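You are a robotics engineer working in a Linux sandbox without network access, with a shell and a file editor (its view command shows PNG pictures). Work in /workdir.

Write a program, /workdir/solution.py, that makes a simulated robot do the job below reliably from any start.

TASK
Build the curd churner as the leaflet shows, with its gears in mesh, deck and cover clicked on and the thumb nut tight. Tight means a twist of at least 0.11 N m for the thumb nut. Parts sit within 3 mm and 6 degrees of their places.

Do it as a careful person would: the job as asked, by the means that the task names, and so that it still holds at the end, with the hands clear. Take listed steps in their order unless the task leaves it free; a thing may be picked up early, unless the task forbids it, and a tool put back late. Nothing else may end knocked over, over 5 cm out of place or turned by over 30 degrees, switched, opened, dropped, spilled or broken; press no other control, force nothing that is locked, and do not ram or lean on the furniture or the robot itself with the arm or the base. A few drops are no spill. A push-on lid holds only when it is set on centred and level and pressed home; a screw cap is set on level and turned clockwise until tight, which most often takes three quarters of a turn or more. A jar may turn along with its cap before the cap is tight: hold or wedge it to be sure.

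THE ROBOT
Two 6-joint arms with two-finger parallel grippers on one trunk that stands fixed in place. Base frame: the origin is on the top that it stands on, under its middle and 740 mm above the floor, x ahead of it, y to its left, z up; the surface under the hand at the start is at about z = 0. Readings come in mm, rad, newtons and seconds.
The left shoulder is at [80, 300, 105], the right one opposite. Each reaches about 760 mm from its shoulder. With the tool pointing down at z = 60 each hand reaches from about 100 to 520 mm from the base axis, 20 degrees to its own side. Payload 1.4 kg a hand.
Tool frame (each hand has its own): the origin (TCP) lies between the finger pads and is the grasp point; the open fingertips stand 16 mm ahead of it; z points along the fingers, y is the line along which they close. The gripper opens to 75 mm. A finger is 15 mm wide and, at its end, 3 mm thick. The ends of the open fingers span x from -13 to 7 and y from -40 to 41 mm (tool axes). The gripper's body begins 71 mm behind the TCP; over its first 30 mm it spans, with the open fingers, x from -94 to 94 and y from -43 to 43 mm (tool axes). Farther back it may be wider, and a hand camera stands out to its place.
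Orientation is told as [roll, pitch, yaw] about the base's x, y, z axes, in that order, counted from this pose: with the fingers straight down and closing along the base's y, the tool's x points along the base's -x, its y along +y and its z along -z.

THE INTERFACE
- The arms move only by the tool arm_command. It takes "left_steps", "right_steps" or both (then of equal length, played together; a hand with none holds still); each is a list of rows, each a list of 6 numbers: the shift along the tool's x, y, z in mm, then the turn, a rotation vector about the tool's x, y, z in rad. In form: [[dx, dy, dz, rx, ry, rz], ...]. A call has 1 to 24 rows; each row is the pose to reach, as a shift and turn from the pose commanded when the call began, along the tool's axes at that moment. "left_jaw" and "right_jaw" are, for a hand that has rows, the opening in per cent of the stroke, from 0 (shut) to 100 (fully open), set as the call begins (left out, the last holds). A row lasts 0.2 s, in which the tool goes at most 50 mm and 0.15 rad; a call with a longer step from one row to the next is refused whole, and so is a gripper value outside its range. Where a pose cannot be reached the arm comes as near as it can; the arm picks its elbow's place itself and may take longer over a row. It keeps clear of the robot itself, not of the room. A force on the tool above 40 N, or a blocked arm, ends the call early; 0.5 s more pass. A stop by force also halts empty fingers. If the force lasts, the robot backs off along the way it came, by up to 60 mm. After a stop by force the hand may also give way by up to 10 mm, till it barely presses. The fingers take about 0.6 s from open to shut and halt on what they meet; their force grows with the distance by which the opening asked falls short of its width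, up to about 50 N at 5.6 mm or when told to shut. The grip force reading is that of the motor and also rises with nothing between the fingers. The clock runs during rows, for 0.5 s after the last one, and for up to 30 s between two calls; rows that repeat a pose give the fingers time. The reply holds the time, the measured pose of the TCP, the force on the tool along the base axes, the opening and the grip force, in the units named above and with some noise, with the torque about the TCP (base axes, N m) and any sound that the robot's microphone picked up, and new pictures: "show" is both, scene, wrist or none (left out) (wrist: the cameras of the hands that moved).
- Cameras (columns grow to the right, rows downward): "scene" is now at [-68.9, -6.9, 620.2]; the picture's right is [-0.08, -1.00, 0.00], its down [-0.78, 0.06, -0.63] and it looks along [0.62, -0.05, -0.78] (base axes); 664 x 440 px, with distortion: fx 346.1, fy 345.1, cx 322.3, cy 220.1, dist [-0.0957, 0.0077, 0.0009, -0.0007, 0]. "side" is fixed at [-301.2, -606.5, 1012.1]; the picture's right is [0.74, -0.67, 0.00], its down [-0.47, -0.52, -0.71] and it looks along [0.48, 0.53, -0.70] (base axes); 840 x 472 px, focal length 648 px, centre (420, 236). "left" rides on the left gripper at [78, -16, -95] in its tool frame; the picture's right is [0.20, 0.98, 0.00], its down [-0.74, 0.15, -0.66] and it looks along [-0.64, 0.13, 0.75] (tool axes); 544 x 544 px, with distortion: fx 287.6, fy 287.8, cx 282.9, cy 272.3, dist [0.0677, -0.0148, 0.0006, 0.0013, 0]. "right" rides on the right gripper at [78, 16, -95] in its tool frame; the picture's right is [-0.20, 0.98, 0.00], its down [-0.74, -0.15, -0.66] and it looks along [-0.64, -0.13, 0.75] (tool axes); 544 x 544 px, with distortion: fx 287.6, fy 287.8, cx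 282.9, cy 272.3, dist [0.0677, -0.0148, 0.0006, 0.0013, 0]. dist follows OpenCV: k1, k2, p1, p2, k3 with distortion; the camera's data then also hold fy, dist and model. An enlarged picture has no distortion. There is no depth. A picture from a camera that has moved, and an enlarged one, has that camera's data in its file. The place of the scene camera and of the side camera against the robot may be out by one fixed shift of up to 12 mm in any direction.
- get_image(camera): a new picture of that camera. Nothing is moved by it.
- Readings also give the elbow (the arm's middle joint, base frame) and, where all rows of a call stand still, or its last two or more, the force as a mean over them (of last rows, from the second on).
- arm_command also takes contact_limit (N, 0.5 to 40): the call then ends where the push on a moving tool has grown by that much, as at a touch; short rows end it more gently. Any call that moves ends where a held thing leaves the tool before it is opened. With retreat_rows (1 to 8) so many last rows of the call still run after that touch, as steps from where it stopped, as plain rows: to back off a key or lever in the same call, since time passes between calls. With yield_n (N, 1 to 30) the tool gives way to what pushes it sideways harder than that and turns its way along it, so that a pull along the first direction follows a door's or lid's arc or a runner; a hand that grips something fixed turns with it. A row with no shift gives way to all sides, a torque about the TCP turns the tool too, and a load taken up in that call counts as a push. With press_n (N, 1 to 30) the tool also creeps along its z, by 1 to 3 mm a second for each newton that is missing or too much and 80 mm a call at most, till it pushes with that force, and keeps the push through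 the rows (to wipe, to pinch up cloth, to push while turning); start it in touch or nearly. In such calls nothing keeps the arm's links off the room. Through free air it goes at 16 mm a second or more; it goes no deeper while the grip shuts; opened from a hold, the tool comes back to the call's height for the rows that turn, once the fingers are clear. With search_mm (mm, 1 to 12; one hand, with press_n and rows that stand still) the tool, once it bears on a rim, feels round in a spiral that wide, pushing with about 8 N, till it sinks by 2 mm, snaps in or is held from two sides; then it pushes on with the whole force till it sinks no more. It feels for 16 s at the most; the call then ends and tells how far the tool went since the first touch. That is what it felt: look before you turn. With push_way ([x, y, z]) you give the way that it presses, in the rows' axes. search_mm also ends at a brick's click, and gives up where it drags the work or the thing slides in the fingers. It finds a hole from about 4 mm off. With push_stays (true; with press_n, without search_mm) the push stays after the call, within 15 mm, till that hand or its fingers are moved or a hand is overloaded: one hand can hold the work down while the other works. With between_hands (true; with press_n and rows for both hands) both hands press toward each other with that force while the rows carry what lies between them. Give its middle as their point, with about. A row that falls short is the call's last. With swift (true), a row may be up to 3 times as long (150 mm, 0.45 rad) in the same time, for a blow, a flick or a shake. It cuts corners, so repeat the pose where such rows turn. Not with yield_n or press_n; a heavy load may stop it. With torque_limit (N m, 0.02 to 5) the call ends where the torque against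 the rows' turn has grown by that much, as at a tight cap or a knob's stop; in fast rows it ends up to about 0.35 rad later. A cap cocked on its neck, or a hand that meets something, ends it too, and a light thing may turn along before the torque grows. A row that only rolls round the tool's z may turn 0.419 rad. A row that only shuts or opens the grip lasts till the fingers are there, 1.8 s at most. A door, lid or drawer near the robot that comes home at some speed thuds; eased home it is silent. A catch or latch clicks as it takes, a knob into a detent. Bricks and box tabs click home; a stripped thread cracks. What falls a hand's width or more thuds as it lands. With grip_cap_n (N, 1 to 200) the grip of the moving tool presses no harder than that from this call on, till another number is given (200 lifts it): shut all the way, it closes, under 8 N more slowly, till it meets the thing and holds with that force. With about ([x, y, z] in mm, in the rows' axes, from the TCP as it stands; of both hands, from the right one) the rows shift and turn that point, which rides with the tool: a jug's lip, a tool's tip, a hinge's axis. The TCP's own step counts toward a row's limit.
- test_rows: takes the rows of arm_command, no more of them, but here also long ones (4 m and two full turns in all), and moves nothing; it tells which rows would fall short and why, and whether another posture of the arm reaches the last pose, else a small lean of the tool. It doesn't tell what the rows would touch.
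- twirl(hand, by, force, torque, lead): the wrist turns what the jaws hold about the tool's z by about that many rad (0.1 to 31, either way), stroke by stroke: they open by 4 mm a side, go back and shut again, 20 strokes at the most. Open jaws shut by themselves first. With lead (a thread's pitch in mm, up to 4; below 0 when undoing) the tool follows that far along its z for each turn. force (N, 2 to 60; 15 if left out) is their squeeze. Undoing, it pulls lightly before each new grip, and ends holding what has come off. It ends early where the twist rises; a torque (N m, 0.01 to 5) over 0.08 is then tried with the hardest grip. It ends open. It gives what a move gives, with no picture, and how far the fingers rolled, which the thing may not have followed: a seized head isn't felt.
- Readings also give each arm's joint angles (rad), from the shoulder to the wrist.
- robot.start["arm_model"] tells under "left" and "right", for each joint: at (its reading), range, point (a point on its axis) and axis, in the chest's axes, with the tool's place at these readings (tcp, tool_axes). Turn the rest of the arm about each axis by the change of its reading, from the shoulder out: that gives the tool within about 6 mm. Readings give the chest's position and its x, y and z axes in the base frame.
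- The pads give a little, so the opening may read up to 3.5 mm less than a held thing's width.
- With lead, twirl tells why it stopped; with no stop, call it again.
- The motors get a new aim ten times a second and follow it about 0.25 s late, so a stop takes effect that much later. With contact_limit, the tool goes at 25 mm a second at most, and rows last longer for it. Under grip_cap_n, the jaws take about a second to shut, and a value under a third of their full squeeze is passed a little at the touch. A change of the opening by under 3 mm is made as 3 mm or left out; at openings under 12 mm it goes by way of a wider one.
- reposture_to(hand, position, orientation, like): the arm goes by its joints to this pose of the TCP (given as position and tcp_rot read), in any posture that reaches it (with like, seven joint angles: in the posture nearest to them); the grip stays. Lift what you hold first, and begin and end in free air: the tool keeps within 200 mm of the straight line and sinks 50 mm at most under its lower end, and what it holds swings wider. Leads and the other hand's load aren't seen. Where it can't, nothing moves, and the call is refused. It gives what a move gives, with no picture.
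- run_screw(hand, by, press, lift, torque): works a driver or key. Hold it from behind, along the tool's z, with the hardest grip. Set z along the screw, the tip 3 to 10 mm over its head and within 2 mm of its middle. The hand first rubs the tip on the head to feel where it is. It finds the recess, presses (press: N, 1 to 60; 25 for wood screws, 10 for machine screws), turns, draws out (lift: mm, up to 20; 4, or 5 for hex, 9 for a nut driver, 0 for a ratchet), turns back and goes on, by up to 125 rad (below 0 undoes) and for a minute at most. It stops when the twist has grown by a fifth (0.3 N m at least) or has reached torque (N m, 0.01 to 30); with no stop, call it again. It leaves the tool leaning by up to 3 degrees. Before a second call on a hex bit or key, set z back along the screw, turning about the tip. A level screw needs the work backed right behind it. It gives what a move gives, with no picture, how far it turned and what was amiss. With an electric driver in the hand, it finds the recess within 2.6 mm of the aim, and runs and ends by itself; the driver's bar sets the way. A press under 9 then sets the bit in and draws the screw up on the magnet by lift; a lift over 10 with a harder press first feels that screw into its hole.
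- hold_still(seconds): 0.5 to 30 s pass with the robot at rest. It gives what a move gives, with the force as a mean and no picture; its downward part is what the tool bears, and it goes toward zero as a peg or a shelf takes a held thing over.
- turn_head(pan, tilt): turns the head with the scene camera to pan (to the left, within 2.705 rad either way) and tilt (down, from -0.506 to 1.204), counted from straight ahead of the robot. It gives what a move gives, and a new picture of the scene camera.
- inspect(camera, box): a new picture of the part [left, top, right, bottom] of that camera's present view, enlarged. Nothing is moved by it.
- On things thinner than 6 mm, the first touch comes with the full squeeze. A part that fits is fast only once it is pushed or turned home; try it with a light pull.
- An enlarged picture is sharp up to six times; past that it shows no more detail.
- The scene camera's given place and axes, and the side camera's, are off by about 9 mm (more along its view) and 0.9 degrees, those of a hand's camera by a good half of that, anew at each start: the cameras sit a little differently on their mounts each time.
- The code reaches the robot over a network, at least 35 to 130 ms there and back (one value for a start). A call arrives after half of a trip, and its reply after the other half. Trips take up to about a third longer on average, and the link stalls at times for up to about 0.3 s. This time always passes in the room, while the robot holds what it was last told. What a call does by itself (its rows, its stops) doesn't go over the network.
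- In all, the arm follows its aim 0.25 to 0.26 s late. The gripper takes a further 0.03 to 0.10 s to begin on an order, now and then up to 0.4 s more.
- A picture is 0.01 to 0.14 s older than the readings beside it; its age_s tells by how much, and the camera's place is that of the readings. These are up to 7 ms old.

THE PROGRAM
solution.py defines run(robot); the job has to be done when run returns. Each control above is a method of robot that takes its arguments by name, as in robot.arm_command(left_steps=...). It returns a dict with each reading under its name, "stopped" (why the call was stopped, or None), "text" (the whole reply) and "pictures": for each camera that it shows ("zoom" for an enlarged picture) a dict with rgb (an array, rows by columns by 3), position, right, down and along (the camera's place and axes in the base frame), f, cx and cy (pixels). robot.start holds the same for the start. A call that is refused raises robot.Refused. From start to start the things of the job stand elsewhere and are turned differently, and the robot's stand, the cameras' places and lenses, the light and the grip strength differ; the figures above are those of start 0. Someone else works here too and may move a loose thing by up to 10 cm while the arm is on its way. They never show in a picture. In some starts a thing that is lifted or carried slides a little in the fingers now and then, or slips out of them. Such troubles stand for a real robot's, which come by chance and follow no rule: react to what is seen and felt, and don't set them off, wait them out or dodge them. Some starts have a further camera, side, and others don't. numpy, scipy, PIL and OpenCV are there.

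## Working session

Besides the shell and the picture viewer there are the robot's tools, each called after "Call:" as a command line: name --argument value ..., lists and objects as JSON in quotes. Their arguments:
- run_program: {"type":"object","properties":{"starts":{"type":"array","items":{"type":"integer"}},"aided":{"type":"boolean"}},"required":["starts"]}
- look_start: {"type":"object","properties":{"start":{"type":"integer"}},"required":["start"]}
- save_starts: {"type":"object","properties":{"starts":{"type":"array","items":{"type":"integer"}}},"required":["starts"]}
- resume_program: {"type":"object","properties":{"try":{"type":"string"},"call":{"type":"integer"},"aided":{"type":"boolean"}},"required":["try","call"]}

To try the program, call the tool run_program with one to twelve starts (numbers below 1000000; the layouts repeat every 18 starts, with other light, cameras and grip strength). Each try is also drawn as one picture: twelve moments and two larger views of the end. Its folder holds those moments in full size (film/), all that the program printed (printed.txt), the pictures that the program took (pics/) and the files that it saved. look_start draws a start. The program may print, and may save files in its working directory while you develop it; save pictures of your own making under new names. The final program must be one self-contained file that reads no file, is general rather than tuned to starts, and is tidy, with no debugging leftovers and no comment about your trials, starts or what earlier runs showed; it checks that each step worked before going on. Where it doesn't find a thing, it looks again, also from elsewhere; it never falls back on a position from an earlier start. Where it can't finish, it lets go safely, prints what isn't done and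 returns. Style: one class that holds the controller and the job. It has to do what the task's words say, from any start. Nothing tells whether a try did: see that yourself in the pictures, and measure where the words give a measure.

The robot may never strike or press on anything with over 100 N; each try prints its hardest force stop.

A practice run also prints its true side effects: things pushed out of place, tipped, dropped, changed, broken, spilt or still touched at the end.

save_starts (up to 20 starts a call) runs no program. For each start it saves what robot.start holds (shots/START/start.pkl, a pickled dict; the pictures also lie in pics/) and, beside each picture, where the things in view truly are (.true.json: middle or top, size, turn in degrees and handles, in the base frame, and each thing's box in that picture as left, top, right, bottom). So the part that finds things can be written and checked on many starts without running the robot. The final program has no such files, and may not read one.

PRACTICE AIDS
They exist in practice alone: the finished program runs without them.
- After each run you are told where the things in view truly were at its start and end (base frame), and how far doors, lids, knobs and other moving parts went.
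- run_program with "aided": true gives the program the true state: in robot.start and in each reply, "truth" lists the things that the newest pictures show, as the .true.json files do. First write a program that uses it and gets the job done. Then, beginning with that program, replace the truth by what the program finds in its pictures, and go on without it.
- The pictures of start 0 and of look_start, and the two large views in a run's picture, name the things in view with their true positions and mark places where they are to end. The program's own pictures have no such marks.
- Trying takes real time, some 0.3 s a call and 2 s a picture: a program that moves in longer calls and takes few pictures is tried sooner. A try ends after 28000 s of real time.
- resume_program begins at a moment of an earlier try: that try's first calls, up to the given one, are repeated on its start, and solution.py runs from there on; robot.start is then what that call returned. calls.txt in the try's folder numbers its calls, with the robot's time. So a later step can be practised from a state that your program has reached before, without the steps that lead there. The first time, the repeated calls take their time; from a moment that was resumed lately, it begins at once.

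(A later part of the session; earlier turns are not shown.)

```bash
cd /workdir && sed -n 1,520p final.py
```

```text
"""Builds the curd churner.

The parts are known as meshes, whose edges are fitted to the pictures. The same fits tell how each arm differs from
its readings. Each part is taken with a planned grip, measured in the hand, lined up over the jar by sight and led in
by feel; a click, the depth that it reaches and a last look tell that it sits.
"""
from itertools import product
from types import SimpleNamespace as Record

import cv2
import numpy as np
from scipy.spatial.transform import Rotation


# Poses, meshes, and fitting their edges to pictures

X, Y, Z = np.eye(3)


def turn(vector):
    return cv2.Rodrigues(np.asarray(vector, float).reshape(3, 1))[0]


def rotvec(matrix):
    return Rotation.from_matrix(matrix[:3, :3]).as_rotvec()


def frame(place=(0, 0, 0), axes=None):
    pose = np.eye(4)
    pose[:3, 3] = place
    if axes is not None:
        pose[:3, :3] = axes
    return pose


def spin(vector, about=(0, 0, 0)):
    axes = turn(vector)
    return frame(about - axes @ about, axes)


def inverse(pose):
    return np.linalg.inv(pose)


def carry(pose, points):
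    return np.asarray(points, float) @ pose[:3, :3].T + pose[:3, 3]


def offset(pose, origin):
    """Shift and turn, along the outer axes, that lead from origin to pose."""
    return np.r_[pose[:3, 3] - origin[:3, 3], rotvec(pose[:3, :3] @ origin[:3, :3].T)]


def nudged(pose, step):
    return frame(pose[:3, 3] + step[:3], turn(step[3:]) @ pose[:3, :3])


def lever(origin, point):
    """The matrix that tells a small shift and turn of a rigid thing at one point from those at another."""
    matrix = np.eye(6)
    matrix[:3, 3:] = np.cross(np.eye(3), point - origin).T
    return matrix


def unit(vector):
    return vector / (np.linalg.norm(vector, axis=-1, keepdims=True) + 1e-12)


def ring(radius, z, n=36, at=(0, 0), phase=0.0):
    angle = phase + np.arange(n) * 2 * np.pi / n
    return np.c_[at[0] + radius * np.cos(angle), at[1] + radius * np.sin(angle), np.full(n, z)]


def lathe(profile, **how):
    return [ring(radius, z, **how) for radius, z in profile]


def rounded(half_x, half_y, radius, z, at=(0, 0)):
    angle = (np.arange(4)[:, None] + np.linspace(0, 1, 8)).ravel() * np.pi / 2
    corner = np.repeat([[1, 1], [-1, 1], [-1, -1], [1, -1]], 8, axis=0) * [half_x - radius, half_y - radius]
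    return np.c_[at + corner + radius * np.c_[np.cos(angle), np.sin(angle)], np.full(32, z)]


def teeth(count, flank, z, phase=0.0):
    """Outline of a gear; flank lists (radius, half width) of a tooth from root to tip."""
    radius, half = np.array(flank, float).T
    side = np.arcsin(half / radius)
    angle = (phase + np.arange(count)[:, None] * 2 * np.pi / count + np.r_[-side, side[::-1]]).ravel()
    radius = np.tile(np.r_[radius, radius[::-1]], count)
    return np.c_[radius * np.cos(angle), radius * np.sin(angle), np.full(len(angle), z)]


def mesh(solids, clear=(), crease=0.72):
    """Triangles and edges of lofted solids. A solid of one ring is a mark, such as the mouth of a hole."""
    points, faces, opaque = [], [], []
    for index, rings in enumerate(list(solids) + list(clear)):
        first, n = len(points), len(rings[0])
        points += list(np.concatenate(rings)) + [rings[0].mean(0), rings[-1].mean(0)]
        here, ahead = first + np.arange(n), first + (np.arange(n) + 1) % n
        top = n * (len(rings) - 1)
        new = [np.c_[here + top, ahead + top, np.full(n, len(points) - 1)]]
        if top:
            new.append(np.c_[ahead, here, np.full(n, len(points) - 2)])
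        for low in range(0, top, n):
            new += [np.c_[here + low, ahead + low, ahead + low + n], np.c_[here + low, ahead + low + n, here + low + n]]
        faces += new
        opaque += [index < len(solids) and top > 0] * n * len(new)
    points, faces = np.array(points), np.concatenate(faces)
    corners = points[faces]
    normals = unit(np.cross(corners[:, 1] - corners[:, 0], corners[:, 2] - corners[:, 0]))
    beside = {}
    for index, (a, b, c) in enumerate(faces.tolist()):
        for pair in ((a, b), (b, c), (c, a)):
            beside.setdefault((min(pair), max(pair)), []).append(index)
    edges = np.array([pair + (near[0], near[-1]) for pair, near in beside.items()])
    bend = np.where(edges[:, 2] == edges[:, 3], -1, (normals[edges[:, 2]] * normals[edges[:, 3]]).sum(1))
    keep = bend < 0.9999
    return Record(points=points, faces=faces, normals=normals, opaque=np.array(opaque),
                  edges=edges[keep], sharp=bend[keep] < crease)


def merged(bodies, origin):
    """One mesh out of the bodies' meshes, in the frame of the given pose."""
    points, faces, normals, edges = [], [], [], []
    for body in bodies:
        pose, first_point, first_face = inverse(origin) @ body.pose, sum(map(len, points)), sum(map(len, faces))
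        points.append(carry(pose, body.shape.points))
        faces.append(body.shape.faces + first_point)
        normals.append(body.shape.normals @ pose[:3, :3].T)
        edges.append(body.shape.edges + [first_point, first_point, first_face, first_face])
    points, faces, normals, edges, opaque, sharp = map(np.concatenate, (
        points, faces, normals, edges, [body.shape.opaque for body in bodies], [body.shape.sharp for body in bodies]))
    return Record(points=points, faces=faces, normals=normals, opaque=opaque, edges=edges, sharp=sharp)


def rig_at(pose, info=None, **more):
    """A camera's place; with an information matrix, fits may move it."""
    return Record(pose=pose, guess=pose, info=info, rides=None, **more)


def as_view(picture, rig=None):
    """A picture made ready for measuring: brightness and two colour channels on a log scale."""
    tone = np.log(picture['rgb'].astype(np.float32) + 16)
    tone = tone @ np.float32([[1 / 3, 0.8, 0.4], [1 / 3, -0.8, 0.4], [1 / 3, 0, -0.8]])
    left, _, right = np.linalg.svd(np.array([picture[name] for name in ('right', 'down', 'along')]).T)
    read = frame(picture['position'], left @ right)
    return Record(rgb=picture['rgb'], tone=tone, f=picture['f'], centre=np.array([picture['cx'], picture['cy']]),
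                  size=np.array(tone.shape[1::-1]), read=read, rig=rig or rig_at(read))


def project(view, points):
    local = carry(inverse(view.rig.pose), points)
    return view.centre + view.f * local[..., :2] / np.maximum(local[..., 2:], 1)


def hidden(eye, points, bodies, slack=0.5):
    """Which points the bodies hide from the eye."""
    rays, covered = (points - eye).astype(np.float32), np.zeros(len(points), bool)
    length = np.linalg.norm(rays, axis=1)
    for body in bodies:
        corner = (carry(body.pose, body.shape.points) - eye).astype(np.float32)
        middle = (corner.min(0) + corner.max(0)) / 2
        near = np.linalg.norm(np.cross(rays, middle), axis=1) / length < np.linalg.norm(corner - middle, axis=1).max()
        a, b, c = corner[body.shape.faces[body.shape.opaque]].transpose(1, 0, 2)
        sides = np.stack([np.cross(b, a), np.cross(c, b), np.cross(a, c)])
        volume = (sides[0] * c).sum(1)
        sides, volume = sides[:, volume > 1e-3], volume[volume > 1e-3]
        near &= ~covered
        if near.any() and len(volume):
            share = sides @ rays[near].T
            ahead = share.sum(0) * (1 - slack / length[near]) > volume[:, None]
            covered[near] = ((share.min(0) > 0) & ahead).any(0)
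    return covered


def outline(view, body, others=(), spacing=5.0):
    """Samples of the edges of a body that a view shows: points and directions in the body's frame."""
    shape = body.shape
    eye = carry(inverse(body.pose), view.rig.pose[:3, 3])
    front = (shape.normals * (eye - shape.points[shape.faces[:, 0]])).sum(1) > 0
    one, two = front[shape.edges[:, 2]], front[shape.edges[:, 3]]
    shown = (one != two) | (shape.sharp & one)
    edges = shape.edges[shown]
    pixels = project(view, carry(body.pose, shape.points))
    length = np.linalg.norm(pixels[edges[:, 1]] - pixels[edges[:, 0]], axis=1).clip(1e-6, 4000)
    total = np.cumsum(length)
    marks = np.arange(spacing / 2, total[-1] if len(total) else 0, spacing)
    which = np.searchsorted(total, marks)
    part = 1 - (total[which] - marks) / length[which]
    start, way = shape.points[edges[which, 0]], shape.points[edges[which, 1]] - shape.points[edges[which, 0]]
    points = start + part[:, None] * way
    world = carry(body.pose, points)
    pixels = project(view, world)
    keep = ((pixels > 4) & (pixels < view.size - 5)).all(1) & (carry(inverse(view.rig.pose), world)[:, 2] > 20)
    keep[keep] = ~hidden(view.rig.pose[:3, 3], world[keep], [body, *(other for other in others if other is not body)])
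    return Record(points=points[keep], ways=unit(way[keep]))


def edge_pixels(view, pose, samples):
    world = carry(pose, samples.points)
    pixels = project(view, world)
    along = unit(project(view, world + 0.01 * samples.ways @ pose[:3, :3].T) - pixels)
    return pixels, np.c_[-along[:, 1], along[:, 0]]


def edge_offsets(view, pixels, normals, reach):
    """For each sample: how far along its normal the picture has an edge, and how clear that edge is."""
    steps = np.arange(-np.ceil(2 * reach) - 2, np.ceil(2 * reach) + 2.1)
    along = np.c_[normals[:, 1], -normals[:, 0]]
    profile = 0
    for slide in (-2, -1, 0, 1, 2):
        spots = (pixels + slide * along)[:, None] + steps[:, None] * normals[:, None] - 0.5
        profile = profile + cv2.remap(view.tone, spots.astype(np.float32), None, cv2.INTER_LINEAR,
                                      borderMode=cv2.BORDER_REPLICATE) / 5
    profile = cv2.GaussianBlur(profile, (5, 1), 0.8)
    slope = np.linalg.norm(profile[:, 2:] - profile[:, :-2], axis=2)
    before, middle, after = slope[:, :-2], slope[:, 1:-1], slope[:, 2:]
    clear = middle ** 2 / (middle ** 2 + 0.04 ** 2)
    merit = ((middle >= before) & (middle > after)) * clear * middle ** 0.3 * np.exp(-0.5 * (steps[2:-2] / reach) ** 2)
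    rows, best = np.arange(len(pixels)), merit.argmax(1)
    before, middle, after = before[rows, best], middle[rows, best], after[rows, best]
    fine = 0.5 * (before - after) / np.minimum(before - 2 * middle + after, -1e-6)
    return steps[2:-2][best] + fine.clip(-0.5, 0.5), clear[rows, best] * (merit[rows, best] > 0)


def spread(shift, angle):
    """Information matrix for a pose known to so many mm and degrees (one number, or one for each axis)."""
    return np.diag(np.r_[np.ones(3) * shift, np.ones(3) * np.radians(angle)] ** -2.0)


def settle(views, bodies, reaches, blinds=(), spacing=5.0):
    """Fit the poses of the bodies and cameras that have a prior to the edges in the views.

    Views of one camera share a rig. Each fitted pose is left with its covariance, as its doubt."""
    rigs = list({id(view.rig): view.rig for view in views}.values())
    loose = [thing for thing in rigs + list(bodies) if thing.info is not None]
    slot = {id(thing): slice(6 * index, 6 * index + 6) for index, thing in enumerate(loose)}
    samples = {}
    for count, reach in enumerate(reaches):
        rows = []
        for view in views:
            for body in bodies:
                if count % 3 == 0:
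                    samples[id(view), id(body)] = outline(view, body, [*bodies, *blinds], spacing)
                found = samples[id(view), id(body)]
                if len(found.points):
                    rows.append(edge_rows(view, body, found, reach, slot))
        matrix, pull = np.zeros((6 * len(loose),) * 2), np.zeros(6 * len(loose))
        for thing in loose:
            slopes, guess = np.zeros((6, len(pull))), thing.guess
            slopes[:, slot[id(thing)]] = np.eye(6)
            if id(thing.rides) in slot:
                guess = thing.rides.pose @ inverse(thing.rides.guess) @ guess
                slopes[:, slot[id(thing.rides)]] = -lever(thing.rides.pose[:3, 3], thing.pose[:3, 3])
            matrix += slopes.T @ thing.info @ slopes
            pull -= slopes.T @ thing.info @ offset(thing.pose, guess)
        step, total = np.zeros(len(pull)), matrix
        if rows:
            slopes, gaps, weights, scales = (np.concatenate(column) for column in zip(*rows))
            for width in (1.2, 0.8, 0.6):
                misfit = (gaps - slopes @ step) / (width * scales)
                weighted = slopes.T * (weights * spacing / 20 / (1 + misfit ** 2) ** 2)
                total = matrix + weighted @ slopes
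                step = np.linalg.solve(total, pull + weighted @ gaps)
        for thing in loose:
            thing.pose = nudged(thing.pose, step[slot[id(thing)]])
    doubt = np.linalg.inv(total)
    for thing in loose:
        thing.doubt = doubt[slot[id(thing)], slot[id(thing)]]


def edge_rows(view, body, samples, reach, slot):
    """Least-squares rows, in mm, that draw the samples of a body onto the edges of a view."""
    camera = view.rig.pose
    world = carry(body.pose, samples.points)
    local = carry(inverse(camera), world)
    grain = local[:, 2] / view.f
    pixels, normals = edge_pixels(view, body.pose, samples)
    span = max(1.3, min(reach / np.median(grain), 25))
    gaps, clear = edge_offsets(view, pixels, normals, span)
    push = np.c_[normals, -(normals * local[:, :2]).sum(1) / local[:, 2]] @ camera[:3, :3].T
    slopes = np.zeros((len(gaps), 6 * len(slot)))
    for thing, sign in ((body, 1), (view.rig, -1)):
        if id(thing) in slot:
            slopes[:, slot[id(thing)]] += sign * np.c_[push, np.cross(world - thing.pose[:3, 3], push)]
    return slopes, gaps * grain, clear / ((0.5 * grain) ** 2 + 0.15 ** 2), span * grain


def agreement(view, body, others=(), spacing=4.0):
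    """The share of a body's visible edges that the picture bears out, and how many samples there were."""
    samples = outline(view, body, others, spacing)
    if not len(samples.points):
        return 0.0, 0
    grain = np.linalg.norm(body.pose[:3, 3] - view.rig.pose[:3, 3]) / view.f
    span = max(1.2, 0.3 / grain)
    gaps, clear = edge_offsets(view, *edge_pixels(view, body.pose, samples), 1.5 * span)
    return float(np.mean(clear * np.exp(-0.5 * (gaps / (0.7 * span)) ** 2))), len(gaps)


# The arms, and the errors of their readings

JOINTS = [0, 1, 3, 4, 5, 6]
STIFFNESS = np.array([80, 80, 80, 10, 10, 10.0])  # N m for each rad that a joint trails its aim
STICTION = np.array([0.0055, 0.011, 0.008, 0.007, 0.0055, 0.0065])  # rad that it trails for friction
ZEROS, BASE, MOUNT, PLAY, FLEX, LOCAL = (slice(first, first + 6) for first in range(0, 36, 6))
ERROR_SIZES = np.r_[0.02, 0.02, 0.02, 0.045, 0.045, 0.05,
                    10, 10, 4, 0.015, 0.015, 0.001,
                    5, 5, 5, 0.006, 0.006, 0.006,
                    0.003, 0.0005, 0.0005, 0.001, 0.001, 0.001,
                    0.002, 0.002, 0.002, 0.012, 0.012, 0.012,
                    0.0025, 0.0025, 0.0025, 0.004, 0.004, 0.004]


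def new_arm(start, hand):
    """An arm's geometry, with the estimate of how it differs from its readings."""
    model, chest = start['arm_model'][hand], np.array(start['chest position'])
    left, _, right = np.linalg.svd(np.array(model['tool_axes']).T)
    arm = Record(hand=hand, at=np.array(model['at'])[JOINTS], limits=np.array(model['range'])[JOINTS].T,
                 points=np.array(model['point'])[JOINTS] + chest, axes=unit(np.array(model['axis'])[JOINTS]),
                 tool=frame(model['tcp'] + chest, left @ right),
                 errors=np.zeros(len(ERROR_SIZES)), doubt=np.diag(ERROR_SIZES ** 2), ways=np.zeros(6))
    across, ahead, roll = arm.axes[1], unit(np.cross(arm.axes[5], arm.axes[1])), arm.axes[5]
    wrist = arm.points[5] + roll * ((arm.points[4] - arm.points[5]) @ roll)
    arm.wrist = carry(inverse(arm.tool), wrist)
    arm.lengths = np.linalg.norm(np.cross(np.diff([*arm.points[1:4], wrist], axis=0), across), axis=1)
    arm.shoulder = np.array([np.linalg.norm((arm.points[1] - arm.points[0])[:2]), arm.points[1, 2]])
    ahead *= np.sign(ahead @ np.cross(across, Z))
    arm.signs = np.sign((arm.axes * [Z, across, across, across, ahead, arm.tool[:3, 2]]).sum(1))
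    arm.zeros = arm.at - arm.signs * link_angles(arm, arm.tool)
    arm.limits[0, 2] = arm.zeros[2] + 0.05  # the elbow is never to stand quite straight
    return arm


def link_angles(arm, tools):
    """The angles between the links that bring the tool to the given poses, or stretch the arm toward them."""
    wrist = tools[..., :3, :3] @ arm.wrist + tools[..., :3, 3] - [*arm.points[0, :2], arm.shoulder[1]]
    out, along, back = unit(wrist * [1, 1, 0]), tools[..., :3, 2], -tools[..., :3, 0]
    across = np.cross(Z, out)
    ahead = unit(np.cross(along, across))
    link = np.cross(across, ahead)
    upper, fore, last = arm.lengths
    span = wrist - arm.shoulder[0] * out - last * link
    length = np.clip(np.linalg.norm(span, axis=-1), abs(upper - fore) + 0.01, upper + fore - 0.01)

    def angle(one, other, axis):
        return np.arctan2((np.cross(one, other) * axis).sum(-1), (one * other).sum(-1))

    rise = np.arccos((length ** 2 + upper ** 2 - fore ** 2) / (2 * length * upper))
    fall = np.arccos((length ** 2 + fore ** 2 - upper ** 2) / (2 * length * fore))
    slope = angle(out, span, across)
    return np.stack([angle(X, out, Z), slope - rise, rise + fall, angle(out, ahead, across) - slope - fall,
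                     angle(link, along, ahead), angle(ahead, back, along)], -1)


def joints_for(arm, tools):
    return arm.zeros + arm.signs * link_angles(arm, tools)


def chain(arm, joints):
    """The tool's pose at some joint angles, and a point on each joint's axis with its direction."""
    pose, points, axes = np.broadcast_to(np.eye(4), (*joints.shape[:-1], 4, 4)), [], []
    for point, (x, y, z), angle in zip(arm.points, arm.axes, (joints - arm.at).T[..., None, None]):
        points.append(pose[..., :3, :3] @ point + pose[..., :3, 3])
        axes.append(pose[..., :3, :3] @ [x, y, z])
        screw = np.array([[0, -z, y], [z, 0, -x], [-y, x, 0], [0, 0, 0]]) @ np.c_[np.eye(3), -point]
        pose = pose @ (np.eye(4) + np.sin(angle) * screw + (1 - np.cos(angle)) * (screw @ screw))
    return pose @ arm.tool, np.array(points), np.array(axes)


def weight_torques(arm, joints):
    """Roughly what each joint bears of the arm's weight, in N m."""
    tool, points, axes = chain(arm, joints)
    masses = np.array([0, 1.2, 1.0, 0.4, 0.4, 0.7])
    middles = np.array([points[0], points[1:3].mean(0), points[2:4].mean(0), *points[4:], carry(tool, [-40, 0, -90])])
    return np.array([masses[joint:] @ np.cross(middles[joint:] - points[joint], -9.81e-3 * Z) @ axes[joint]
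                     for joint in range(6)])


def joint_errors(arm, joints, ways):
    errors = arm.errors
    return errors[ZEROS] + errors[PLAY] * ways + errors[FLEX] * weight_torques(arm, joints) + errors[LOCAL]


def base_shift(arm):
    return frame(arm.errors[BASE][:3]) @ spin(arm.errors[BASE][3:], arm.points[0])


def true_tool(arm, joints):
    return base_shift(arm) @ chain(arm, joints + joint_errors(arm, joints, arm.ways))[0]


def true_mount(arm):
    return nudged(arm.mount, arm.errors[MOUNT])


def readings_for(arm, tools, near):
    """The joint readings at which the tool truly has these poses, with the errors as they are near a posture;
    nan where they are out of reach."""
    joints = joints_for(arm, inverse(base_shift(arm)) @ tools)
    return np.where(joints[..., 2:3] > arm.limits[0, 2], joints, np.nan) - joint_errors(arm, near, arm.ways)


def camera_slopes(arm, joints):
    """The hand camera's true pose, and how it changes with each of the arm's errors."""
    tool, points, axes = chain(arm, joints + joint_errors(arm, joints, arm.ways))
    camera = tool @ true_mount(arm)
    by_joint = np.r_[np.cross(axes, camera[:3, 3] - points).T, axes.T]
    slopes = np.c_[by_joint, lever(points[0], camera[:3, 3]), np.kron(np.eye(2), tool[:3, :3]),
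                   by_joint * arm.ways, by_joint * weight_torques(arm, joints), by_joint]
    return base_shift(arm) @ camera, slopes


def learn(arm, slopes, change, doubt):
    """Take in that a quantity with these slopes was found changed by so much, with so much doubt left."""
    before = slopes @ arm.doubt @ slopes.T
    gain = arm.doubt @ slopes.T @ np.linalg.inv(before)
    arm.errors = arm.errors + gain @ change
    arm.doubt = arm.doubt + gain @ (doubt - before) @ gain.T


def forget(arm, travel):
    """What was learnt about one posture fades as the joints travel (rad)."""
    kept = np.ones(len(ERROR_SIZES))
    kept[LOCAL] = np.exp(-travel / 0.6)
    arm.errors = arm.errors * kept
    arm.doubt = arm.doubt * np.outer(kept, kept) + np.diag((1 - kept ** 2) * ERROR_SIZES ** 2)


def lead_for_push(arm, joints, point, way=-Z):
    """By how much the joints' aims must lead them to push through a point with one newton, down or some other way."""
    _, points, axes = chain(arm, joints)
    return 1e-3 * np.cross(axes, carry(inverse(base_shift(arm)), point) - points) @ way / STIFFNESS


# The things of the job; sizes are in mm

BOARD_TOP = 9.0
PINS = [(-20.2, 18.0), (-20.2, -18.0)]
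POST = (14.0, 0.0)
PEGS = [(-205.1, -85.2), (-130.2, -85.2)]
TIP = 15.4
FINGER = np.array([(-55, 7, -66, 3, 23), (-43.3, 6.97, -56.3, 2.52, 20.14), (-27, 6.9, -42.3, 1.64, 13.33),
                   (-12.2, 6.68, -28.9, 0.73, 7.3), (-3.3, 6.39, -21, 0.18, 5.89), (3.6, 6.44, -15.3, 0, 4.62),
                   (13.9, 6.32, -6, 0, 2.87), (15.3, 6.04, -4.2, 0, 2.41)])


def slab(x0, x1, half, heights):
    return [np.array([[x1, half, z], [x0, half, z], [x0, -half, z], [x1, -half, z]], float) for z in heights]


def square(profile):
    return lathe([(half * 2 ** 0.5, z) for half, z in profile], n=4, phase=np.pi / 4)


def block(half, low, high, corner=None, at=(0, 0), wall=0.0):
    """An upright prism that the hands keep clear of; a round one unless a corner radius is given."""
    half = np.ones(2) * half
    return [*at, *half, half.min() if corner is None else corner, low, high, wall]


def hold(width, low, high, at=(0, 0, 0), axes=np.eye(3)):
    """Where the fingers may take a thing: across the z axis of a frame in it, between two heights."""
    return width, low, high, frame(at, axes)


def kind(name, shape, blocks, **traits):
    """What is known of a kind of thing. Angles are in degrees.

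    colour, patch, mark: its colour, how large a patch of it may look (mm2), and the middle of that patch;
    sure: what share of its edges a picture has to bear out for it to count as found;
    looks: in how many turns it is sought standing, and after what turn it looks the same;
    tilts, lying, fallen: how it may lean on the board's edge, how it may lie, and how else after a fall;
    aliases: poses that are easily mistaken for its own; drop: from what tilt it rights itself when let go;
    grips, rough: where it may be held; the rough ones only to move it or turn it over."""
    usual = dict(name=name, shape=shape, blocks=np.array(blocks), hull=shape.points, sure=0.55, tilts=(), lying=(),
                 fallen=(), aliases=(), drop=0, grips=(), rough=())
    return Record(**{**usual, **traits})


def tipped(axis, *angles):
    return [turn(axis * np.radians(angle)) for angle in angles]


def beater_blades():
    side = np.array([(2, 4.6), (13, 4.6), (15.1, 5.5), (16, 7.6), (16, 28.2), (15.6, 29.2), (14.7, 30.1), (2, 36.3)])
    faces = [np.c_[side[:, 0], np.full(len(side), y), side[:, 1]] for y in (1, -1)]
    return [[face @ turn(Z * quarter * np.pi / 2).T for face in faces] for quarter in range(4)]


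def obstacle(*blocks):
    return Record(blocks=np.array(blocks), shape=None)


BOARD = kind('board', mesh([slab(-380, 380, 150, (-BOARD_TOP, 0))]),
             [block((380, 150), -50, 0, 0), block(2000, -50, -BOARD_TOP, 0)])
PEG = kind('peg', mesh([lathe([(3, 0), (3, 14)], n=16)]), [block(3, 0, 14)])
BACKDROP = obstacle(block((400, 50), 0, 350, 0, (0, 50)))
STOCK = obstacle(*(block(200, -BOARD_TOP, 90, 0, (600 * side, 370)) for side in (1, -1)))
UNKNOWN = obstacle(block((380, 180), 0, 135, 0))
JAR = kind('jar',
           mesh([[rounded(53.5, 49.4, 23.3, z) for z in (0, 6.2)]]
                + [lathe([(2.9, 8), (2.9, 19.9), (1.8, 21.5)], n=16, at=pin) for pin in PINS],
                [[rounded(49.9, 45.8, 19.7, 6.25)], [rounded(51, 47, 21, 70.2)], [rounded(48.6, 44.6, 18.6, 70.2)]]),
           [block((53.5, 49.4), 0, 8, 23), block((51, 47), 0, 70, 21, wall=2.4)],
           colour='teal', patch=(600, 4e4), mark=(0, 0, 6), sure=0.5, looks=(48, 360))
BEATER = kind('beater',
              mesh([lathe([(7.55, 0), (7.55, 17.6), (5, 18.6)], n=24), lathe([(4.1, 18.6), (4.1, 67)], n=24),
                    square([(2.85, 67), (2.85, 81.5), (1.36, 84)]), *beater_blades()]),
              [block(7.55, 0, 18), block((16, 1), 4.6, 33), block((1, 16), 4.6, 33), block(4.1, 0, 84)],
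              colour='white', patch=(130, 4500), mark=(0, 0, 28), looks=(6, 90), grips=[hold(8.2, 42, 67)],
              rough=[hold(8.2, 56, 68), hold(24.5, 8, 28), hold(32, 8, 28)],
              lying=[turn(Y * np.pi / 2) @ roll for roll in tipped(Z, 0, 45)])
DECK = kind('deck',
            mesh([[rounded(53.9 - inset, 49.9 - inset, 23.8 - inset, z)
                   for inset, z in ((0, 0), (0, 30.15), (2.8, 30.15), (2.8, 10.5))],
                  lathe([(3.9, 10.5), (3.9, 56), (2.95, 56.8), (2.95, 66)], n=24, at=POST),
                  *([ring(4.3, 10.5, at=pin)] for pin in PINS)]),
            [block((54, 50), 0, 10.6, 24), block((54, 50), 0, 30.3, 24, wall=2.7), block(4, 0, 66.5, at=POST)],
            colour='teal', patch=(3000, 4e4), mark=(0, 0, 15), looks=(48, 360), drop=45,
            grips=[hold(7.9, 30, 57, (*POST, 0))])
```

```bash
cd /workdir && sed -n 520,1000p final.py
```

```text
            grips=[hold(7.9, 30, 57, (*POST, 0))])
SMALL_GEAR = kind('small gear',
                  mesh([[teeth(12, [(9.8, 1.58), (12, 1.4), (14, 0.54)], z) for z in (0, 8)],
                        lathe([(7.5, 8), (7.5, 17)]), square([(3.05, 17)])]),
                  [block(14, 0, 8), block(7.5, 0, 17)], colour='yellow', patch=(80, 3200),
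                  mark=(0, 0, 8), looks=(9, 90), tilts=(20, 36), grips=[hold(15, 11, 17)],
                  rough=[hold(27.5, 0, 8)], fallen=tipped(Y, 90, 126, 180), drop=45,
                  aliases=[frame(axes=axes) for axes in tipped(Z, -30, 30)])
BIG_GEAR = kind('big gear',
                mesh([[teeth(26, [(23.8, 1.59), (26, 1.39), (28, 0.53)], z) for z in (0, 8)],
                      lathe([(8.9, 8), (8.9, 34.45)]), lathe([(7.7, 34.45), (7.7, 45.2)], n=6, phase=np.pi / 6),
                      [ring(4.15, 45.2)]]),
                [block(28, 0, 8), block(9, 0, 45.3)], colour='orange', patch=(700, 9000),
                mark=(0, 0, 10), looks=(10, 1800 / 26), tilts=(11, 19), grips=[hold(18, 16, 34)],
                rough=[hold(55.5, 0, 8)], fallen=tipped(Y, 119, 180), drop=45,
                aliases=[spin(Z * teeth * np.pi / 13) for teeth in range(-6, 7) if teeth])
COVER = kind('cover',
             mesh([lathe([(14.5, 7.6), (14.5, 18), (9.55, 18), (9.55, 7.6)], at=POST)],
                  [[rounded(54.2, 50.2, 24.1, z) for z in (4.4, 7.6)]]),
             [block((54, 50), 0, 7.6, 24), block(14.5, 0, 18, at=POST)], colour='teal', patch=(250, 4e4),
             hull=np.r_[rounded(51, 47, 21, 0), rounded(54, 50, 24, 7.6), ring(14.5, 18, at=POST)],
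             mark=(*POST, 14), sure=0.43, looks=(48, 360), grips=[hold(29, 9.3, 18, (*POST, 0))], drop=45)
CRANK = kind('crank',
             mesh([lathe([(12, 0), (12, 10.8)]), [ring(7.94, 10.8, 6, phase=np.pi / 6)], slab(10, 48, 5.9, (0, 5.8)),
                   lathe([(9, 0), (9, 6.9), (6.4, 9.3), (6.6, 11.3), (9.3, 15.4), (9.3, 26.2), (8.3, 28.1),
                          (5.9, 28.9)], at=(52.1, 0))]),
             [block(12, 0, 10.8), block((26, 6), 0, 5.8, 0, (26, 0)), block(9.3, 0, 29, at=(52.1, 0))],
             colour='orange', patch=(150, 2200), mark=(52.1, 0, 16), looks=(48, 360), tilts=(12,),
             lying=tipped(X, 90, -90), fallen=[turn(X * np.pi) @ turn(Y * 0.31)],
             grips=[hold(24, 1.5, 10.8), hold(18.6, 13, 27, 52.1 * X)], drop=30,
             rough=[hold(11.8, 0, 5.8, 28 * X), hold(5.8, -5.9, 5.9, (28, 0, 2.9), turn(X * np.pi / 2))])
NUT = kind('thumb nut', mesh([lathe([(13, 0), (13, 12.6), (11, 14.6)]), [ring(4.3, 0)[::-1]]]), [block(13, 0, 14.6)],
           colour='teal', patch=(250, 2600), mark=(0, 0, 8), sure=0.5, looks=(1, 0), tilts=(20, 36),
           lying=tipped(Y, 90), aliases=[spin(X * np.pi, Z * 7.3)], grips=[hold(26, 3, 13)], drop=45)


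def fingers(opening, rows=FINGER[1:]):
    """The two fingers in the tool's frame."""
    rings = [np.array([[near, opening / 2 + inner, z], [near, opening / 2 + outer, z],
                       [far, opening / 2 + outer, z], [far, opening / 2 + inner, z]])
             for z, near, far, inner, outer in rows]
    return mesh([rings, [(corners * [1, -1, 1])[::-1] for corners in rings]], crease=-2)


def tube(start, end, radius):
    """A round rod between two points."""
    along = unit(end - start)
    across = unit(np.cross(along, X if abs(along[0]) < 0.9 else Y))
    pose = frame(start, np.c_[across, np.cross(along, across), along])
    return [carry(pose, points) for points in lathe([(radius, 0), (radius, np.linalg.norm(end - start))], n=10)]


HOUSING = mesh([slab(-94, 15, 48, (-90, -54)), tube(np.array([-44, 0, -200.0]), np.array([-44, 0, -90.0]), 42)])
BRACKET = mesh([slab(0, 60, 22, (-135, -100)), slab(58, 98, 36, (-120, -76))])


def limbs(arm):
    """An arm's links, roughly, in the base frame."""
    tool, points, _ = chain(arm, arm.joints)
    stations, foot = [*points[1:4], carry(tool, arm.wrist)], points[0] * [1, 1, 0]
    return mesh([tube(foot, foot + 100 * Z, 35)]
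                + [tube(start - 25 * unit(end - start), end + 25 * unit(end - start), 48)
                   for start, end in zip(stations, stations[1:])])


# Finding things in pictures


def body(kind, pose, info=None):
    """A thing in the picture; with an information matrix, fits may move it from this pose."""
    return Record(kind=kind, shape=kind.shape, pose=pose, guess=pose, info=info, rides=None)


def blind(shape, pose=np.eye(4)):
    """Something that only hides things."""
    return Record(shape=shape, pose=pose, info=None)


def loosen(thing, shift, angle, about=None):
    """Let fits move a thing by about so many mm and degrees, along and about the axes of a given frame."""
    slopes = np.eye(6)
    if about is not None:
        slopes = np.kron(np.eye(2), about[:3, :3].T) @ lever(thing.pose[:3, 3], about[:3, 3])
    thing.guess, thing.info = thing.pose, slopes.T @ spread(shift, angle) @ slopes
    return thing


def levelled(pose, height):
    """The pose set upright at a height."""
    return frame([*pose[:2, 3], height], turn(Z * np.arctan2(pose[1, 0] - pose[0, 1], pose[0, 0] + pose[1, 1])))


def middle(thing):
    return carry(thing.pose, (thing.kind.hull.min(0) + thing.kind.hull.max(0)) / 2)


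def coincide(thing, other):
    return np.linalg.norm(middle(thing) - middle(other)) < 14


def ray(view, pixel):
    return unit(view.rig.pose[:3, :3] @ np.r_[(pixel - view.centre) / view.f, 1])


def at_height(view, pixel, height):
    eye, way = view.rig.pose[:3, 3], ray(view, pixel)
    return eye + way * (height - eye[2]) / way[2]


def stitched(pictures, focal):
    """One picture out of enlarged pictures of the same camera."""
    corners = np.array([(np.array([[0, 0], picture['rgb'].shape[1::-1]]) - [picture['cx'], picture['cy']])
                        * focal / picture['f'] for picture in pictures])
    low, high = corners[:, 0].min(0), corners[:, 1].max(0)
    size = tuple((high - low).astype(int).tolist())
    total, weight = np.zeros((*size[::-1], 3), np.float32), np.zeros(size[::-1], np.float32)
    for picture, corner in zip(pictures, corners[:, 0]):
        scale = focal / picture['f']
        warp = np.c_[scale * np.eye(2), corner - low + (scale - 1) / 2]
        inside = np.pad(np.ones(np.array(picture['rgb'].shape[:2]) - 4, np.float32), 2)
        share = cv2.warpAffine(cv2.distanceTransform(inside.astype(np.uint8), cv2.DIST_C, 3) ** 2, warp, size)
        total += share[..., None] * cv2.warpAffine(picture['rgb'], warp, size, flags=cv2.INTER_CUBIC)
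        weight += share
    return dict(pictures[0], rgb=total / np.maximum(weight, 1e-6)[..., None], f=focal, cx=-low[0], cy=-low[1])


def chroma(view):
    """How red and how yellow each pixel is."""
    tone = np.log(cv2.GaussianBlur(view.rgb.astype(np.float32), (0, 0), 1.0) + 16)
    return tone[..., :2] - tone[..., 1:]


def sampled(view, image, grid):
    """What an image of the view shows at a grid of points."""
    return cv2.remap(image, (project(view, grid) - 0.5).astype(np.float32), None, cv2.INTER_LINEAR)


def find_board(view):
    """The grey board on the wooden top, roughly."""
    cell, best = 4.0, (-np.inf,)
    xs, ys = np.arange(100, 640, cell), np.arange(-540, 640, cell)
    tint = sampled(view, chroma(view), np.stack(np.meshgrid(xs, ys, [BOARD_TOP], indexing='ij'), -1)[:, :, 0])
    grey = np.float32(tint[..., 1] < np.mean(np.percentile(tint[..., 1], [15, 85]))) - 0.5
    for yaw in np.radians(np.arange(-20, 21, 2)) - np.pi / 2:
        spots = np.stack(np.meshgrid(np.arange(-60, 61), np.arange(-115, 116), [0], indexing='ij'), -1)[:, :, 0]
        beyond = (np.abs(cell * spots @ turn(Z * yaw))[..., :2] - [380, 150]).max(-1)
        score = cv2.filter2D(grey, -1, np.float32((np.abs(beyond) < 20) * -np.sign(beyond)),
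                             borderType=cv2.BORDER_CONSTANT)
        row, column = np.unravel_index(score.argmax(), score.shape)
        if score.max() > best[0]:
            best = (score.max(), frame([xs[row], ys[column], BOARD_TOP], turn(Z * yaw)))
    return best[1]


def sight_board(view):
    """The board's pose in the camera's frame, from the four lines at which its grey gives way to the wood."""
    yellow, corners, sides = chroma(view)[..., 1], slab(-380, 380, 150, [0])[0], []
    rough, shifts = carry(find_board(view), corners), np.array(list(product(range(-80, 81, 2), repeat=2)))
    for start, end in zip(rough, np.roll(rough, -1, axis=0)):
        out = unit(np.cross(end - start, Z))
        lines = np.linspace(start + shifts[:, :1] * out, end + shifts[:, 1:] * out, 50, axis=1)[:, 5:-5]
        outer, inner = (sampled(view, yellow, lines + aside * out) for aside in (2.5, -2.5))
        best = lines[np.minimum(outer - inner, 0.3).mean(1).argmax(), [0, -1]]
        sides.append(np.cross(*carry(inverse(view.rig.pose), best)))
    sights = np.cross(sides, np.roll(sides, 1, axis=0))
    _, angles, place = cv2.solvePnP(corners, sights[:, :2] / sights[:, 2:], np.eye(3), None)
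    return frame(place.ravel(), turn(angles))


def work_area(view):
    """The pixels of a view that show the part of the top where the things of the job may lie."""
    pixels = np.stack(np.meshgrid(*map(np.arange, view.size)), -1)
    rays = np.dstack([(pixels - view.centre) / view.f, np.ones(pixels.shape[:2])]) @ view.rig.pose[:3, :3].T
    x, y, height = view.rig.pose[:3, 3] - 10 * Z
    reach = height / np.maximum(-rays[..., 2], 1e-3)
    return np.uint8((np.abs(x + reach * rays[..., 0] - 300) < 245) & (np.abs(y + reach * rays[..., 1] - 50) < 520))


def colour_masks(view, board):
    """Where a view shows each of the parts' colours, judged against the grey of the board."""
    spots = project(view, carry(board.pose, [(x, y, 0) for x in range(-360, 361, 20) for y in range(-130, 131, 20)]))
    columns, rows = spots[((spots > 0) & (spots < view.size)).all(1)].astype(int).T
    tint = chroma(view)
    red, yellow = (tint - (np.median(tint[rows, columns], axis=0) if len(rows) else 0)).transpose(2, 0, 1)
    orange = (red - 0.6 * yellow > 0.14) & (red > 0.24)
    light = cv2.GaussianBlur(view.tone[..., 0], (0, 0), 1.5)
    bright = cv2.morphologyEx(light, cv2.MORPH_TOPHAT, np.ones((45, 45))) > 0.25
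    masks = {'teal': red < -0.2, 'orange': orange, 'yellow': (yellow - 0.5 * red > 0.42) & ~orange,
             'white': (np.hypot(red - 0.07, yellow - 0.125) < 0.07) | bright & (np.hypot(red, yellow) < 0.15)}
    return {name: cv2.morphologyEx(np.uint8(mask), cv2.MORPH_OPEN, np.ones((3, 3))) for name, mask in masks.items()}


def ground(board, points):
    """The height of what lies under the points: the board, or the top that it lies on."""
    local = np.abs(carry(inverse(board.pose), points)[..., :2])
    return BOARD_TOP * (local < [378, 148]).all(-1)


def rest_on_ray(view, thing, pixel, board):
    """Slide a thing along a line of sight till it rests on the board or beside it."""
    around = carry(thing.pose, thing.kind.hull) - middle(thing)
    heights = -around[:, 2].min() + np.linspace(BOARD_TOP, 0, 7)
    places = np.array([at_height(view, pixel, height) for height in heights])
    points = places[:, None] + around
    touching = (points[..., 2] - ground(board, points)).min(1) < 0.8
    return frame(places[touching.argmax()] - middle(thing)) @ thing.pose


def resting_turns(kind, place, board, fallen):
    """The ways that a thing of this kind may be turned as it lies near a place."""
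    def around(count, period=360):
        return tipped(Z, *np.arange(count) * period / count)

    upright = around(*kind.looks)
    turns = upright + [axes @ lying for lying in [*kind.lying, *(kind.fallen if fallen else ())] for axes in around(36)]
    local = carry(inverse(board.pose), place)
    for axis, half in ((0, 380), (1, 150)):
        if abs(abs(local[axis]) - half) < 1.5 * np.abs(kind.shape.points[:, :2]).max() + 5:
            edge = np.cross(Z, board.pose[:3, axis]) * np.sign(local[axis])
            turns += [tilt @ axes for tilt in tipped(edge, *kind.tilts) for axes in upright]
    return turns


def edge_maps(view, low, high, shrink):
    """For a window of a view, shrunk: how clearly each pixel is an edge in each of eight directions."""
    size = np.ceil((high - low) / shrink).astype(int)
    warp = np.c_[np.eye(2), -low].astype(float)
    window = cv2.warpAffine(view.tone, warp, tuple((size * shrink).tolist()), borderMode=cv2.BORDER_REPLICATE)
    window = cv2.GaussianBlur(cv2.resize(window, tuple(size.tolist()), interpolation=cv2.INTER_AREA), (0, 0), 0.5)
    by_x, by_y = cv2.Sobel(window, -1, 1, 0) / 8, cv2.Sobel(window, -1, 0, 1) / 8
    xx, yy, xy = (by_x ** 2).sum(2), (by_y ** 2).sum(2), (by_x * by_y).sum(2)
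    angles = np.arange(8)[:, None, None] * np.pi / 4
    return np.float32((np.cos(angles) * (xx - yy) + np.sin(angles) * 2 * xy) / (xx + yy + 0.03 ** 2))


def match(view, things, reach, blinds=(), grain=1.4):
    """For each of some like guesses: how well its edges fit when shifted by up to so many mm, and that pixel shift."""
    scale = view.f / np.linalg.norm(middle(things[0]) - view.rig.pose[:3, 3])
    shrink = max(1, int(round(grain * scale)))
    span = int(reach * scale / shrink) + 1
    wide = Record(**{**vars(view), 'centre': view.centre + span * shrink, 'size': view.size + 2 * span * shrink})
    edges = [edge_pixels(view, thing.pose, outline(wide, thing, blinds, 1.8 * shrink)) for thing in things]
    spots = np.concatenate([pixels for pixels, _ in edges] + [view.size[None] / 2] * (not len(edges[0][0])))
    low = spots.min(0).astype(int) - (span + 1) * shrink
    maps = edge_maps(view, low, spots.max(0) + (span + 2) * shrink, shrink)
    windows = np.lib.stride_tricks.sliding_window_view(maps, (2 * span + 1,) * 2, axis=(1, 2))
    results = []
    for pixels, normals in edges:
        column, row = ((pixels - low) / shrink).astype(int).T - span
        way = np.round(np.arctan2(normals[:, 1], normals[:, 0]) * 8 / np.pi).astype(int) % 8
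        score = windows[way, row, column].sum(0) / (len(way) + 20)
        best = np.array(np.unravel_index(score.argmax(), score.shape))
        results.append((float(score.max()), (best[::-1] - span) * shrink))
    return results


def matches(view, thing, poses, reach, blinds, grain=1.4):
    """Some poses of a thing, each shifted across the line of sight to where it fits best; the best one first."""
    guesses, eye, shifted = [Record(**{**vars(thing), 'pose': pose}) for pose in poses], view.rig.pose[:3, 3], []
    for guess, (score, shift) in zip(guesses, match(view, guesses, reach, blinds, grain)):
        sight = ray(view, project(view, middle(guess)) + shift)
        shifted.append((score, spin(np.cross(unit(middle(guess) - eye), sight), eye) @ guess.pose))
    return [pose for _, pose in sorted(shifted, key=lambda entry: -entry[0])]


def place_camera(view, thing, seen, reaches, others=(), riders=()):
    """Fit a camera to a thing, from each of some poses that the thing seems to have. Returns the agreement.

    The riders are blinds that move with the camera."""
    rig, start, fits = view.rig, view.rig.pose, []
    for pose in seen:
        rig.pose = thing.pose @ inverse(pose) @ start
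        blinds = [*others, *(blind(rider.shape, rig.pose @ inverse(start) @ rider.pose) for rider in riders)]
        settle([view], [thing], reaches, blinds)
        fits.append((agreement(view, thing, blinds)[0], rig.pose, rig.doubt))
    share, rig.pose, rig.doubt = max(fits, key=lambda fit: fit[0])
    return share


def place_thing(view, thing, poses, reaches, blinds):
    """Fit a thing from each of some poses and keep the best fit. Returns the agreement."""
    fits = []
    for thing.pose in poses:
        settle([view], [thing], reaches, blinds)
        fits.append((agreement(view, thing, blinds)[0], thing.pose, thing.doubt))
    share, thing.pose, thing.doubt = max(fits, key=lambda fit: fit[0])
    return share


def support(views, thing, blinds):
    """How well some views together bear out a thing."""
    shares, counts = np.array([agreement(view, thing, blinds, 6) for view in views]).T
    return shares @ counts / (counts.sum() + 10)


def resolve_aliases(views, thing, reaches, blinds):
    """Of the poses that look almost alike, give a fitted thing the one that the views bear out best."""
    still = [Record(**{**vars(view), 'rig': rig_at(view.rig.pose)}) for view in views]
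    aliases = sorted([frame(), *thing.kind.aliases],
                     key=lambda alias: -support(still, body(thing.kind, thing.pose @ alias), blinds))[:2]
    rivals = [loosen(body(thing.kind, thing.pose @ alias), 1, 2) for alias in aliases]
    for rival in rivals:
        settle(still, [rival], reaches, blinds)
    best = np.argmax([support(still, rival, blinds) for rival in rivals])
    slopes = lever(rivals[best].pose[:3, 3], thing.pose[:3, 3])
    thing.pose, thing.guess, thing.info = rivals[best].pose, thing.guess @ aliases[best], slopes.T @ thing.info @ slopes
    settle(views, [thing], reaches, blinds)


def fit_resting(view, thing, board, blinds):
    """Fit a thing that lies on the board or beside it. Returns its agreement with the view."""
    angles = [6, 6, 8] if thing.pose[2, 2] < 0.999 else [0.1, 0.1, 8]
    settle([view], [loosen(thing, [5, 5, 0.3], angles, frame(middle(thing)))], (3, 2.5, 2, 1.5, 1, 0.7), blinds)
    thing.pose, thing.info = rest_on_ray(view, thing, project(view, middle(thing)), board), None
    return agreement(view, thing, blinds)


def silhouette(view, thing):
    mask, points = np.zeros(view.size[::-1], np.uint8), carry(thing.pose, thing.shape.points)
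    ahead = carry(inverse(view.rig.pose), points)[thing.shape.faces, 2].min(1) > 15
    for corners in np.round(project(view, points)).astype(np.int32)[thing.shape.faces[ahead]]:
        cv2.fillConvexPoly(mask, corners, 1)
    return mask


def best_candidate(view, kind, mask, board, known, refuted, blinds, fallen):
    """The best fit of a kind of thing to any patch of its colour, apart from the known things: (agreement, body).

    Upright poses are favoured, and those that a close look has refuted count for less."""
    fits = [(0.0, 0.0, None)]
    _, _, boxes, centres = cv2.connectedComponentsWithStats(cv2.dilate(mask, np.ones((5, 5))))
    for box, centre in zip(boxes[1:], centres[1:]):
        place = at_height(view, centre, 20)
        grain = np.linalg.norm(place - view.rig.pose[:3, 3]) / view.f
        if not kind.patch[0] < box[4] * grain ** 2 < kind.patch[1]:
            continue
        guesses = [body(kind, frame(axes=axes)) for axes in resting_turns(kind, place, board, fallen)]
        for guess in guesses:
            guess.pose = rest_on_ray(view, guess, centre, board)
            guess.pose = rest_on_ray(view, guess, centre + project(view, middle(guess))
                                     - project(view, carry(guess.pose, kind.mark)), board)
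        size = np.ptp(kind.shape.points, axis=0).max()
        results = match(view, guesses, max(0.3 * size, (box[2:4].max() * grain - 0.6 * size) / 2), blinds)
        order = np.argsort([-score for score, _ in results])
        tilts = np.array([guesses[index].pose[2, 2] for index in order]).round(2)
        for index in {*order[:6], *(index for tilt in set(tilts) for index in order[tilts == tilt][:2])}:
            guess = guesses[index]
            guess.pose = rest_on_ray(view, guess, project(view, middle(guess)) + results[index][1], board)
            share, count = fit_resting(view, guess, board, blinds)
            share -= 0.12 * sum(coincide(guess, thing) and guess.pose[:3, 2] @ thing.pose[:3, 2] > 0.9
                                for thing in refuted)
            if not any(coincide(guess, thing) for thing in known):
                fits.append(((share - 0.465 + 0.065 * guess.pose[2, 2]) * (count * grain) ** 0.7, share, guess))
    return max(fits, key=lambda fit: fit[0])[1:]


# Grips, and room for the hands

DOWN = np.diag([-1.0, 1.0, -1.0])
FINE_LEANS = np.radians([-40, -30, -20, -10, 0, 5, 10, 15, 20, 25, 32, 40])


def pointing(place, yaw=0.0, lean=0.0):
    """A tool pose with the fingers down, leaning away from the camera's side, then turned about the vertical."""
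    return frame(place, turn(Z * yaw) @ turn(-Y * lean) @ DOWN)


def raised(pose, height):
    return frame(Z * height) @ pose


def tilt_of(pose):
    return np.arccos(np.clip(pose[2, 2], -1, 1))


def yaw_of(pose):
    return np.arctan2(pose[1, 0] - pose[0, 1], pose[0, 0] + pose[1, 1])


def wrapped(angle, period=2 * np.pi):
    return (angle + period / 2) % period - period / 2


def eased(arm, tools):
    """The same places of the tool, leaning outward as far as the wrist's pitch needs."""
    across, tools = unit(np.cross(tools[..., :3, 3] - arm.points[0], Z)), tools.copy()
    for _ in range(6):
        excess = np.nan_to_num(readings_for(arm, tools, arm.joints)[..., 3:4] - (arm.limits[1, 3] - 0.09), nan=0.1)
        if excess.max() < 0.005:
            break
        leans = Rotation.from_rotvec(0.7 * excess * (excess >= 0.005) * across)
        tools[..., :3, :3] = leans.as_matrix() @ tools[..., :3, :3]
    return tools


def between(arm, start, goal, parts):
    """The tool's poses at some parts of the straight way from a start to a goal."""
    step = offset(goal, start)
    return eased(arm, np.array([nudged(start, step * part) for part in parts]))


def finger_balls(opening):
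    """Balls (x, y, z, radius) that fill the fingers, in the tool's frame."""
    balls = []
    for z in (14.2, 9, 3, -4, -12, -22, -34, -47):
        near, far, inner, outer = (np.interp(z, FINGER[:, 0], column) for column in FINGER[:, 1:].T)
        radius = (outer - inner) / 2
        balls += [(x, side * (opening / 2 + inner + radius), z, radius)
                  for x in np.linspace(far + radius, near - radius, 4) for side in (1, -1)]
    return np.array(balls)


def hand_balls(arm, opening):
    balls = [(x, y, -72, 24) for x in (-76, -40, -4) for y in (-28, 0, 28)]
    balls += [(-44, 0, -120, 50), (-44, 0, -180, 50), (35, 0, -115, 30), (*arm.mount[:3, 3] + [4, 0, -4], 30)]
    return np.r_[balls, finger_balls(opening)]


def gaps(points, things):
    """How far each point is from the nearest of the things."""
    least = np.full(points.shape[:-1], 200.0)
    for thing in things:
        x, y, z = np.moveaxis(carry(inverse(thing.pose), points), -1, 0)
        for at_x, at_y, half_x, half_y, corner, low, high, wall in thing.kind.blocks:
            along, across = np.abs(x - at_x) - half_x + corner, np.abs(y - at_y) - half_y + corner
            flat = np.hypot(np.maximum(along, 0), np.maximum(across, 0)) + np.minimum(np.maximum(along, across), 0)
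            flat = np.abs(flat - corner + wall / 2) - wall / 2 if wall else flat - corner
            tall = np.maximum(low - z, z - high)
            gap = np.hypot(np.maximum(flat, 0), np.maximum(tall, 0)) + np.minimum(np.maximum(flat, tall), 0)
            least = np.minimum(least, gap)
    return least


def clearance(tools, balls, things):
    """For each pose of the tool, the least gap between its balls and the things."""
    centres = balls[:, :3] @ tools[:, :3, :3].transpose(0, 2, 1) + tools[:, None, :3, 3]
    return (gaps(centres, things) - balls[:, 3]).min(1)


def skin(kind):
    """Points all over the surface of a kind of thing."""
    low, high = kind.hull.min(0), kind.hull.max(0)
    points = np.stack(np.meshgrid(*map(np.linspace, low, high, ((high - low) // 8).astype(int) + 2)), -1).reshape(-1, 3)
    return points[np.abs(gaps(points, [body(kind, frame())]) + 1) < 5]


def self_gap(arm, joints, opening, load=np.zeros((0, 3))):
    """For each set of joint angles, how far the hand and its load stay outside the room that the robot keeps free
    around its trunk, the feet of its arms and their upper links."""
    balls = np.array([(1, opening / 2 + 1.5, 6, -8), (-28, opening / 2, -27, 5), (-77, 44, -60, 5), (-11, 42, -57, 8),
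                      (-90, 17, -113, 6), (-39, 18, -113, 18), (19, 8, -108, 0)])
    balls = np.r_[balls, balls * [1, -1, 1, 1], [[*arm.mount[:3, 3] * [1, 1.25, 1] + [2, 0, -25], 0]],
                  np.c_[load, np.full(len(load), -20)]]
    tools, points, _ = chain(arm, joints)
    centres = balls[:, :3] @ tools[:, :3, :3].transpose(0, 2, 1) + tools[:, None, :3, 3]
    own, other = arm.points[0] * [1, 1, 0], arm.points[0] * [1, -1, 0]
    rods = [(points[1][:, None], points[2][:, None], 62), (other + 105 * Z, other + 370 * Z, 66),
            (np.array([21, 0, 24]), np.array([-77, 0, 300]), 42), (0 * Z, Z, 82)]
    for foot in (own, other):
        rods += [(foot + [3, -78, 37], foot + [3, 78, 37], 51), (foot, foot + 150 * Z, 53)]
    least = np.inf
    for start, end, radius in rods:
        way, away = end - start, centres - start
        along = np.clip((away * way).sum(-1) / (way * way).sum(-1), 0, 1)
        least = np.minimum(least, np.linalg.norm(away - along[..., None] * way, axis=-1) - radius)
    return (least - balls[:, 3]).min(1)


def aloft(arm, tool, height, opening, room):
    """The tool raised to a height, and moved aside as far as it needs to gain so much room from the robot and from
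    the end of its reach."""
    def rooms(tools):
        joints = readings_for(arm, tools, arm.joints)
        slack = 200 * (joints[:, 2] - arm.limits[0, 2] - 0.2)
        return np.nan_to_num(np.minimum(self_gap(arm, joints, opening), slack), nan=-50)

    lifted, parts = raised(tool, max(0, height - tool[2, 3])), np.linspace(0.25, 1, 4)
    wanted = room + (1 - parts) * min(rooms(tool[None])[0] - room, 0)
    for distance in range(0, 161, 20):
        ends = eased(arm, np.array([frame(shift) @ lifted for shift in ring(distance, 0, 8 if distance else 1)]))
        spare = [(rooms(between(arm, tool, end, parts)) - wanted).min() for end in ends]
```

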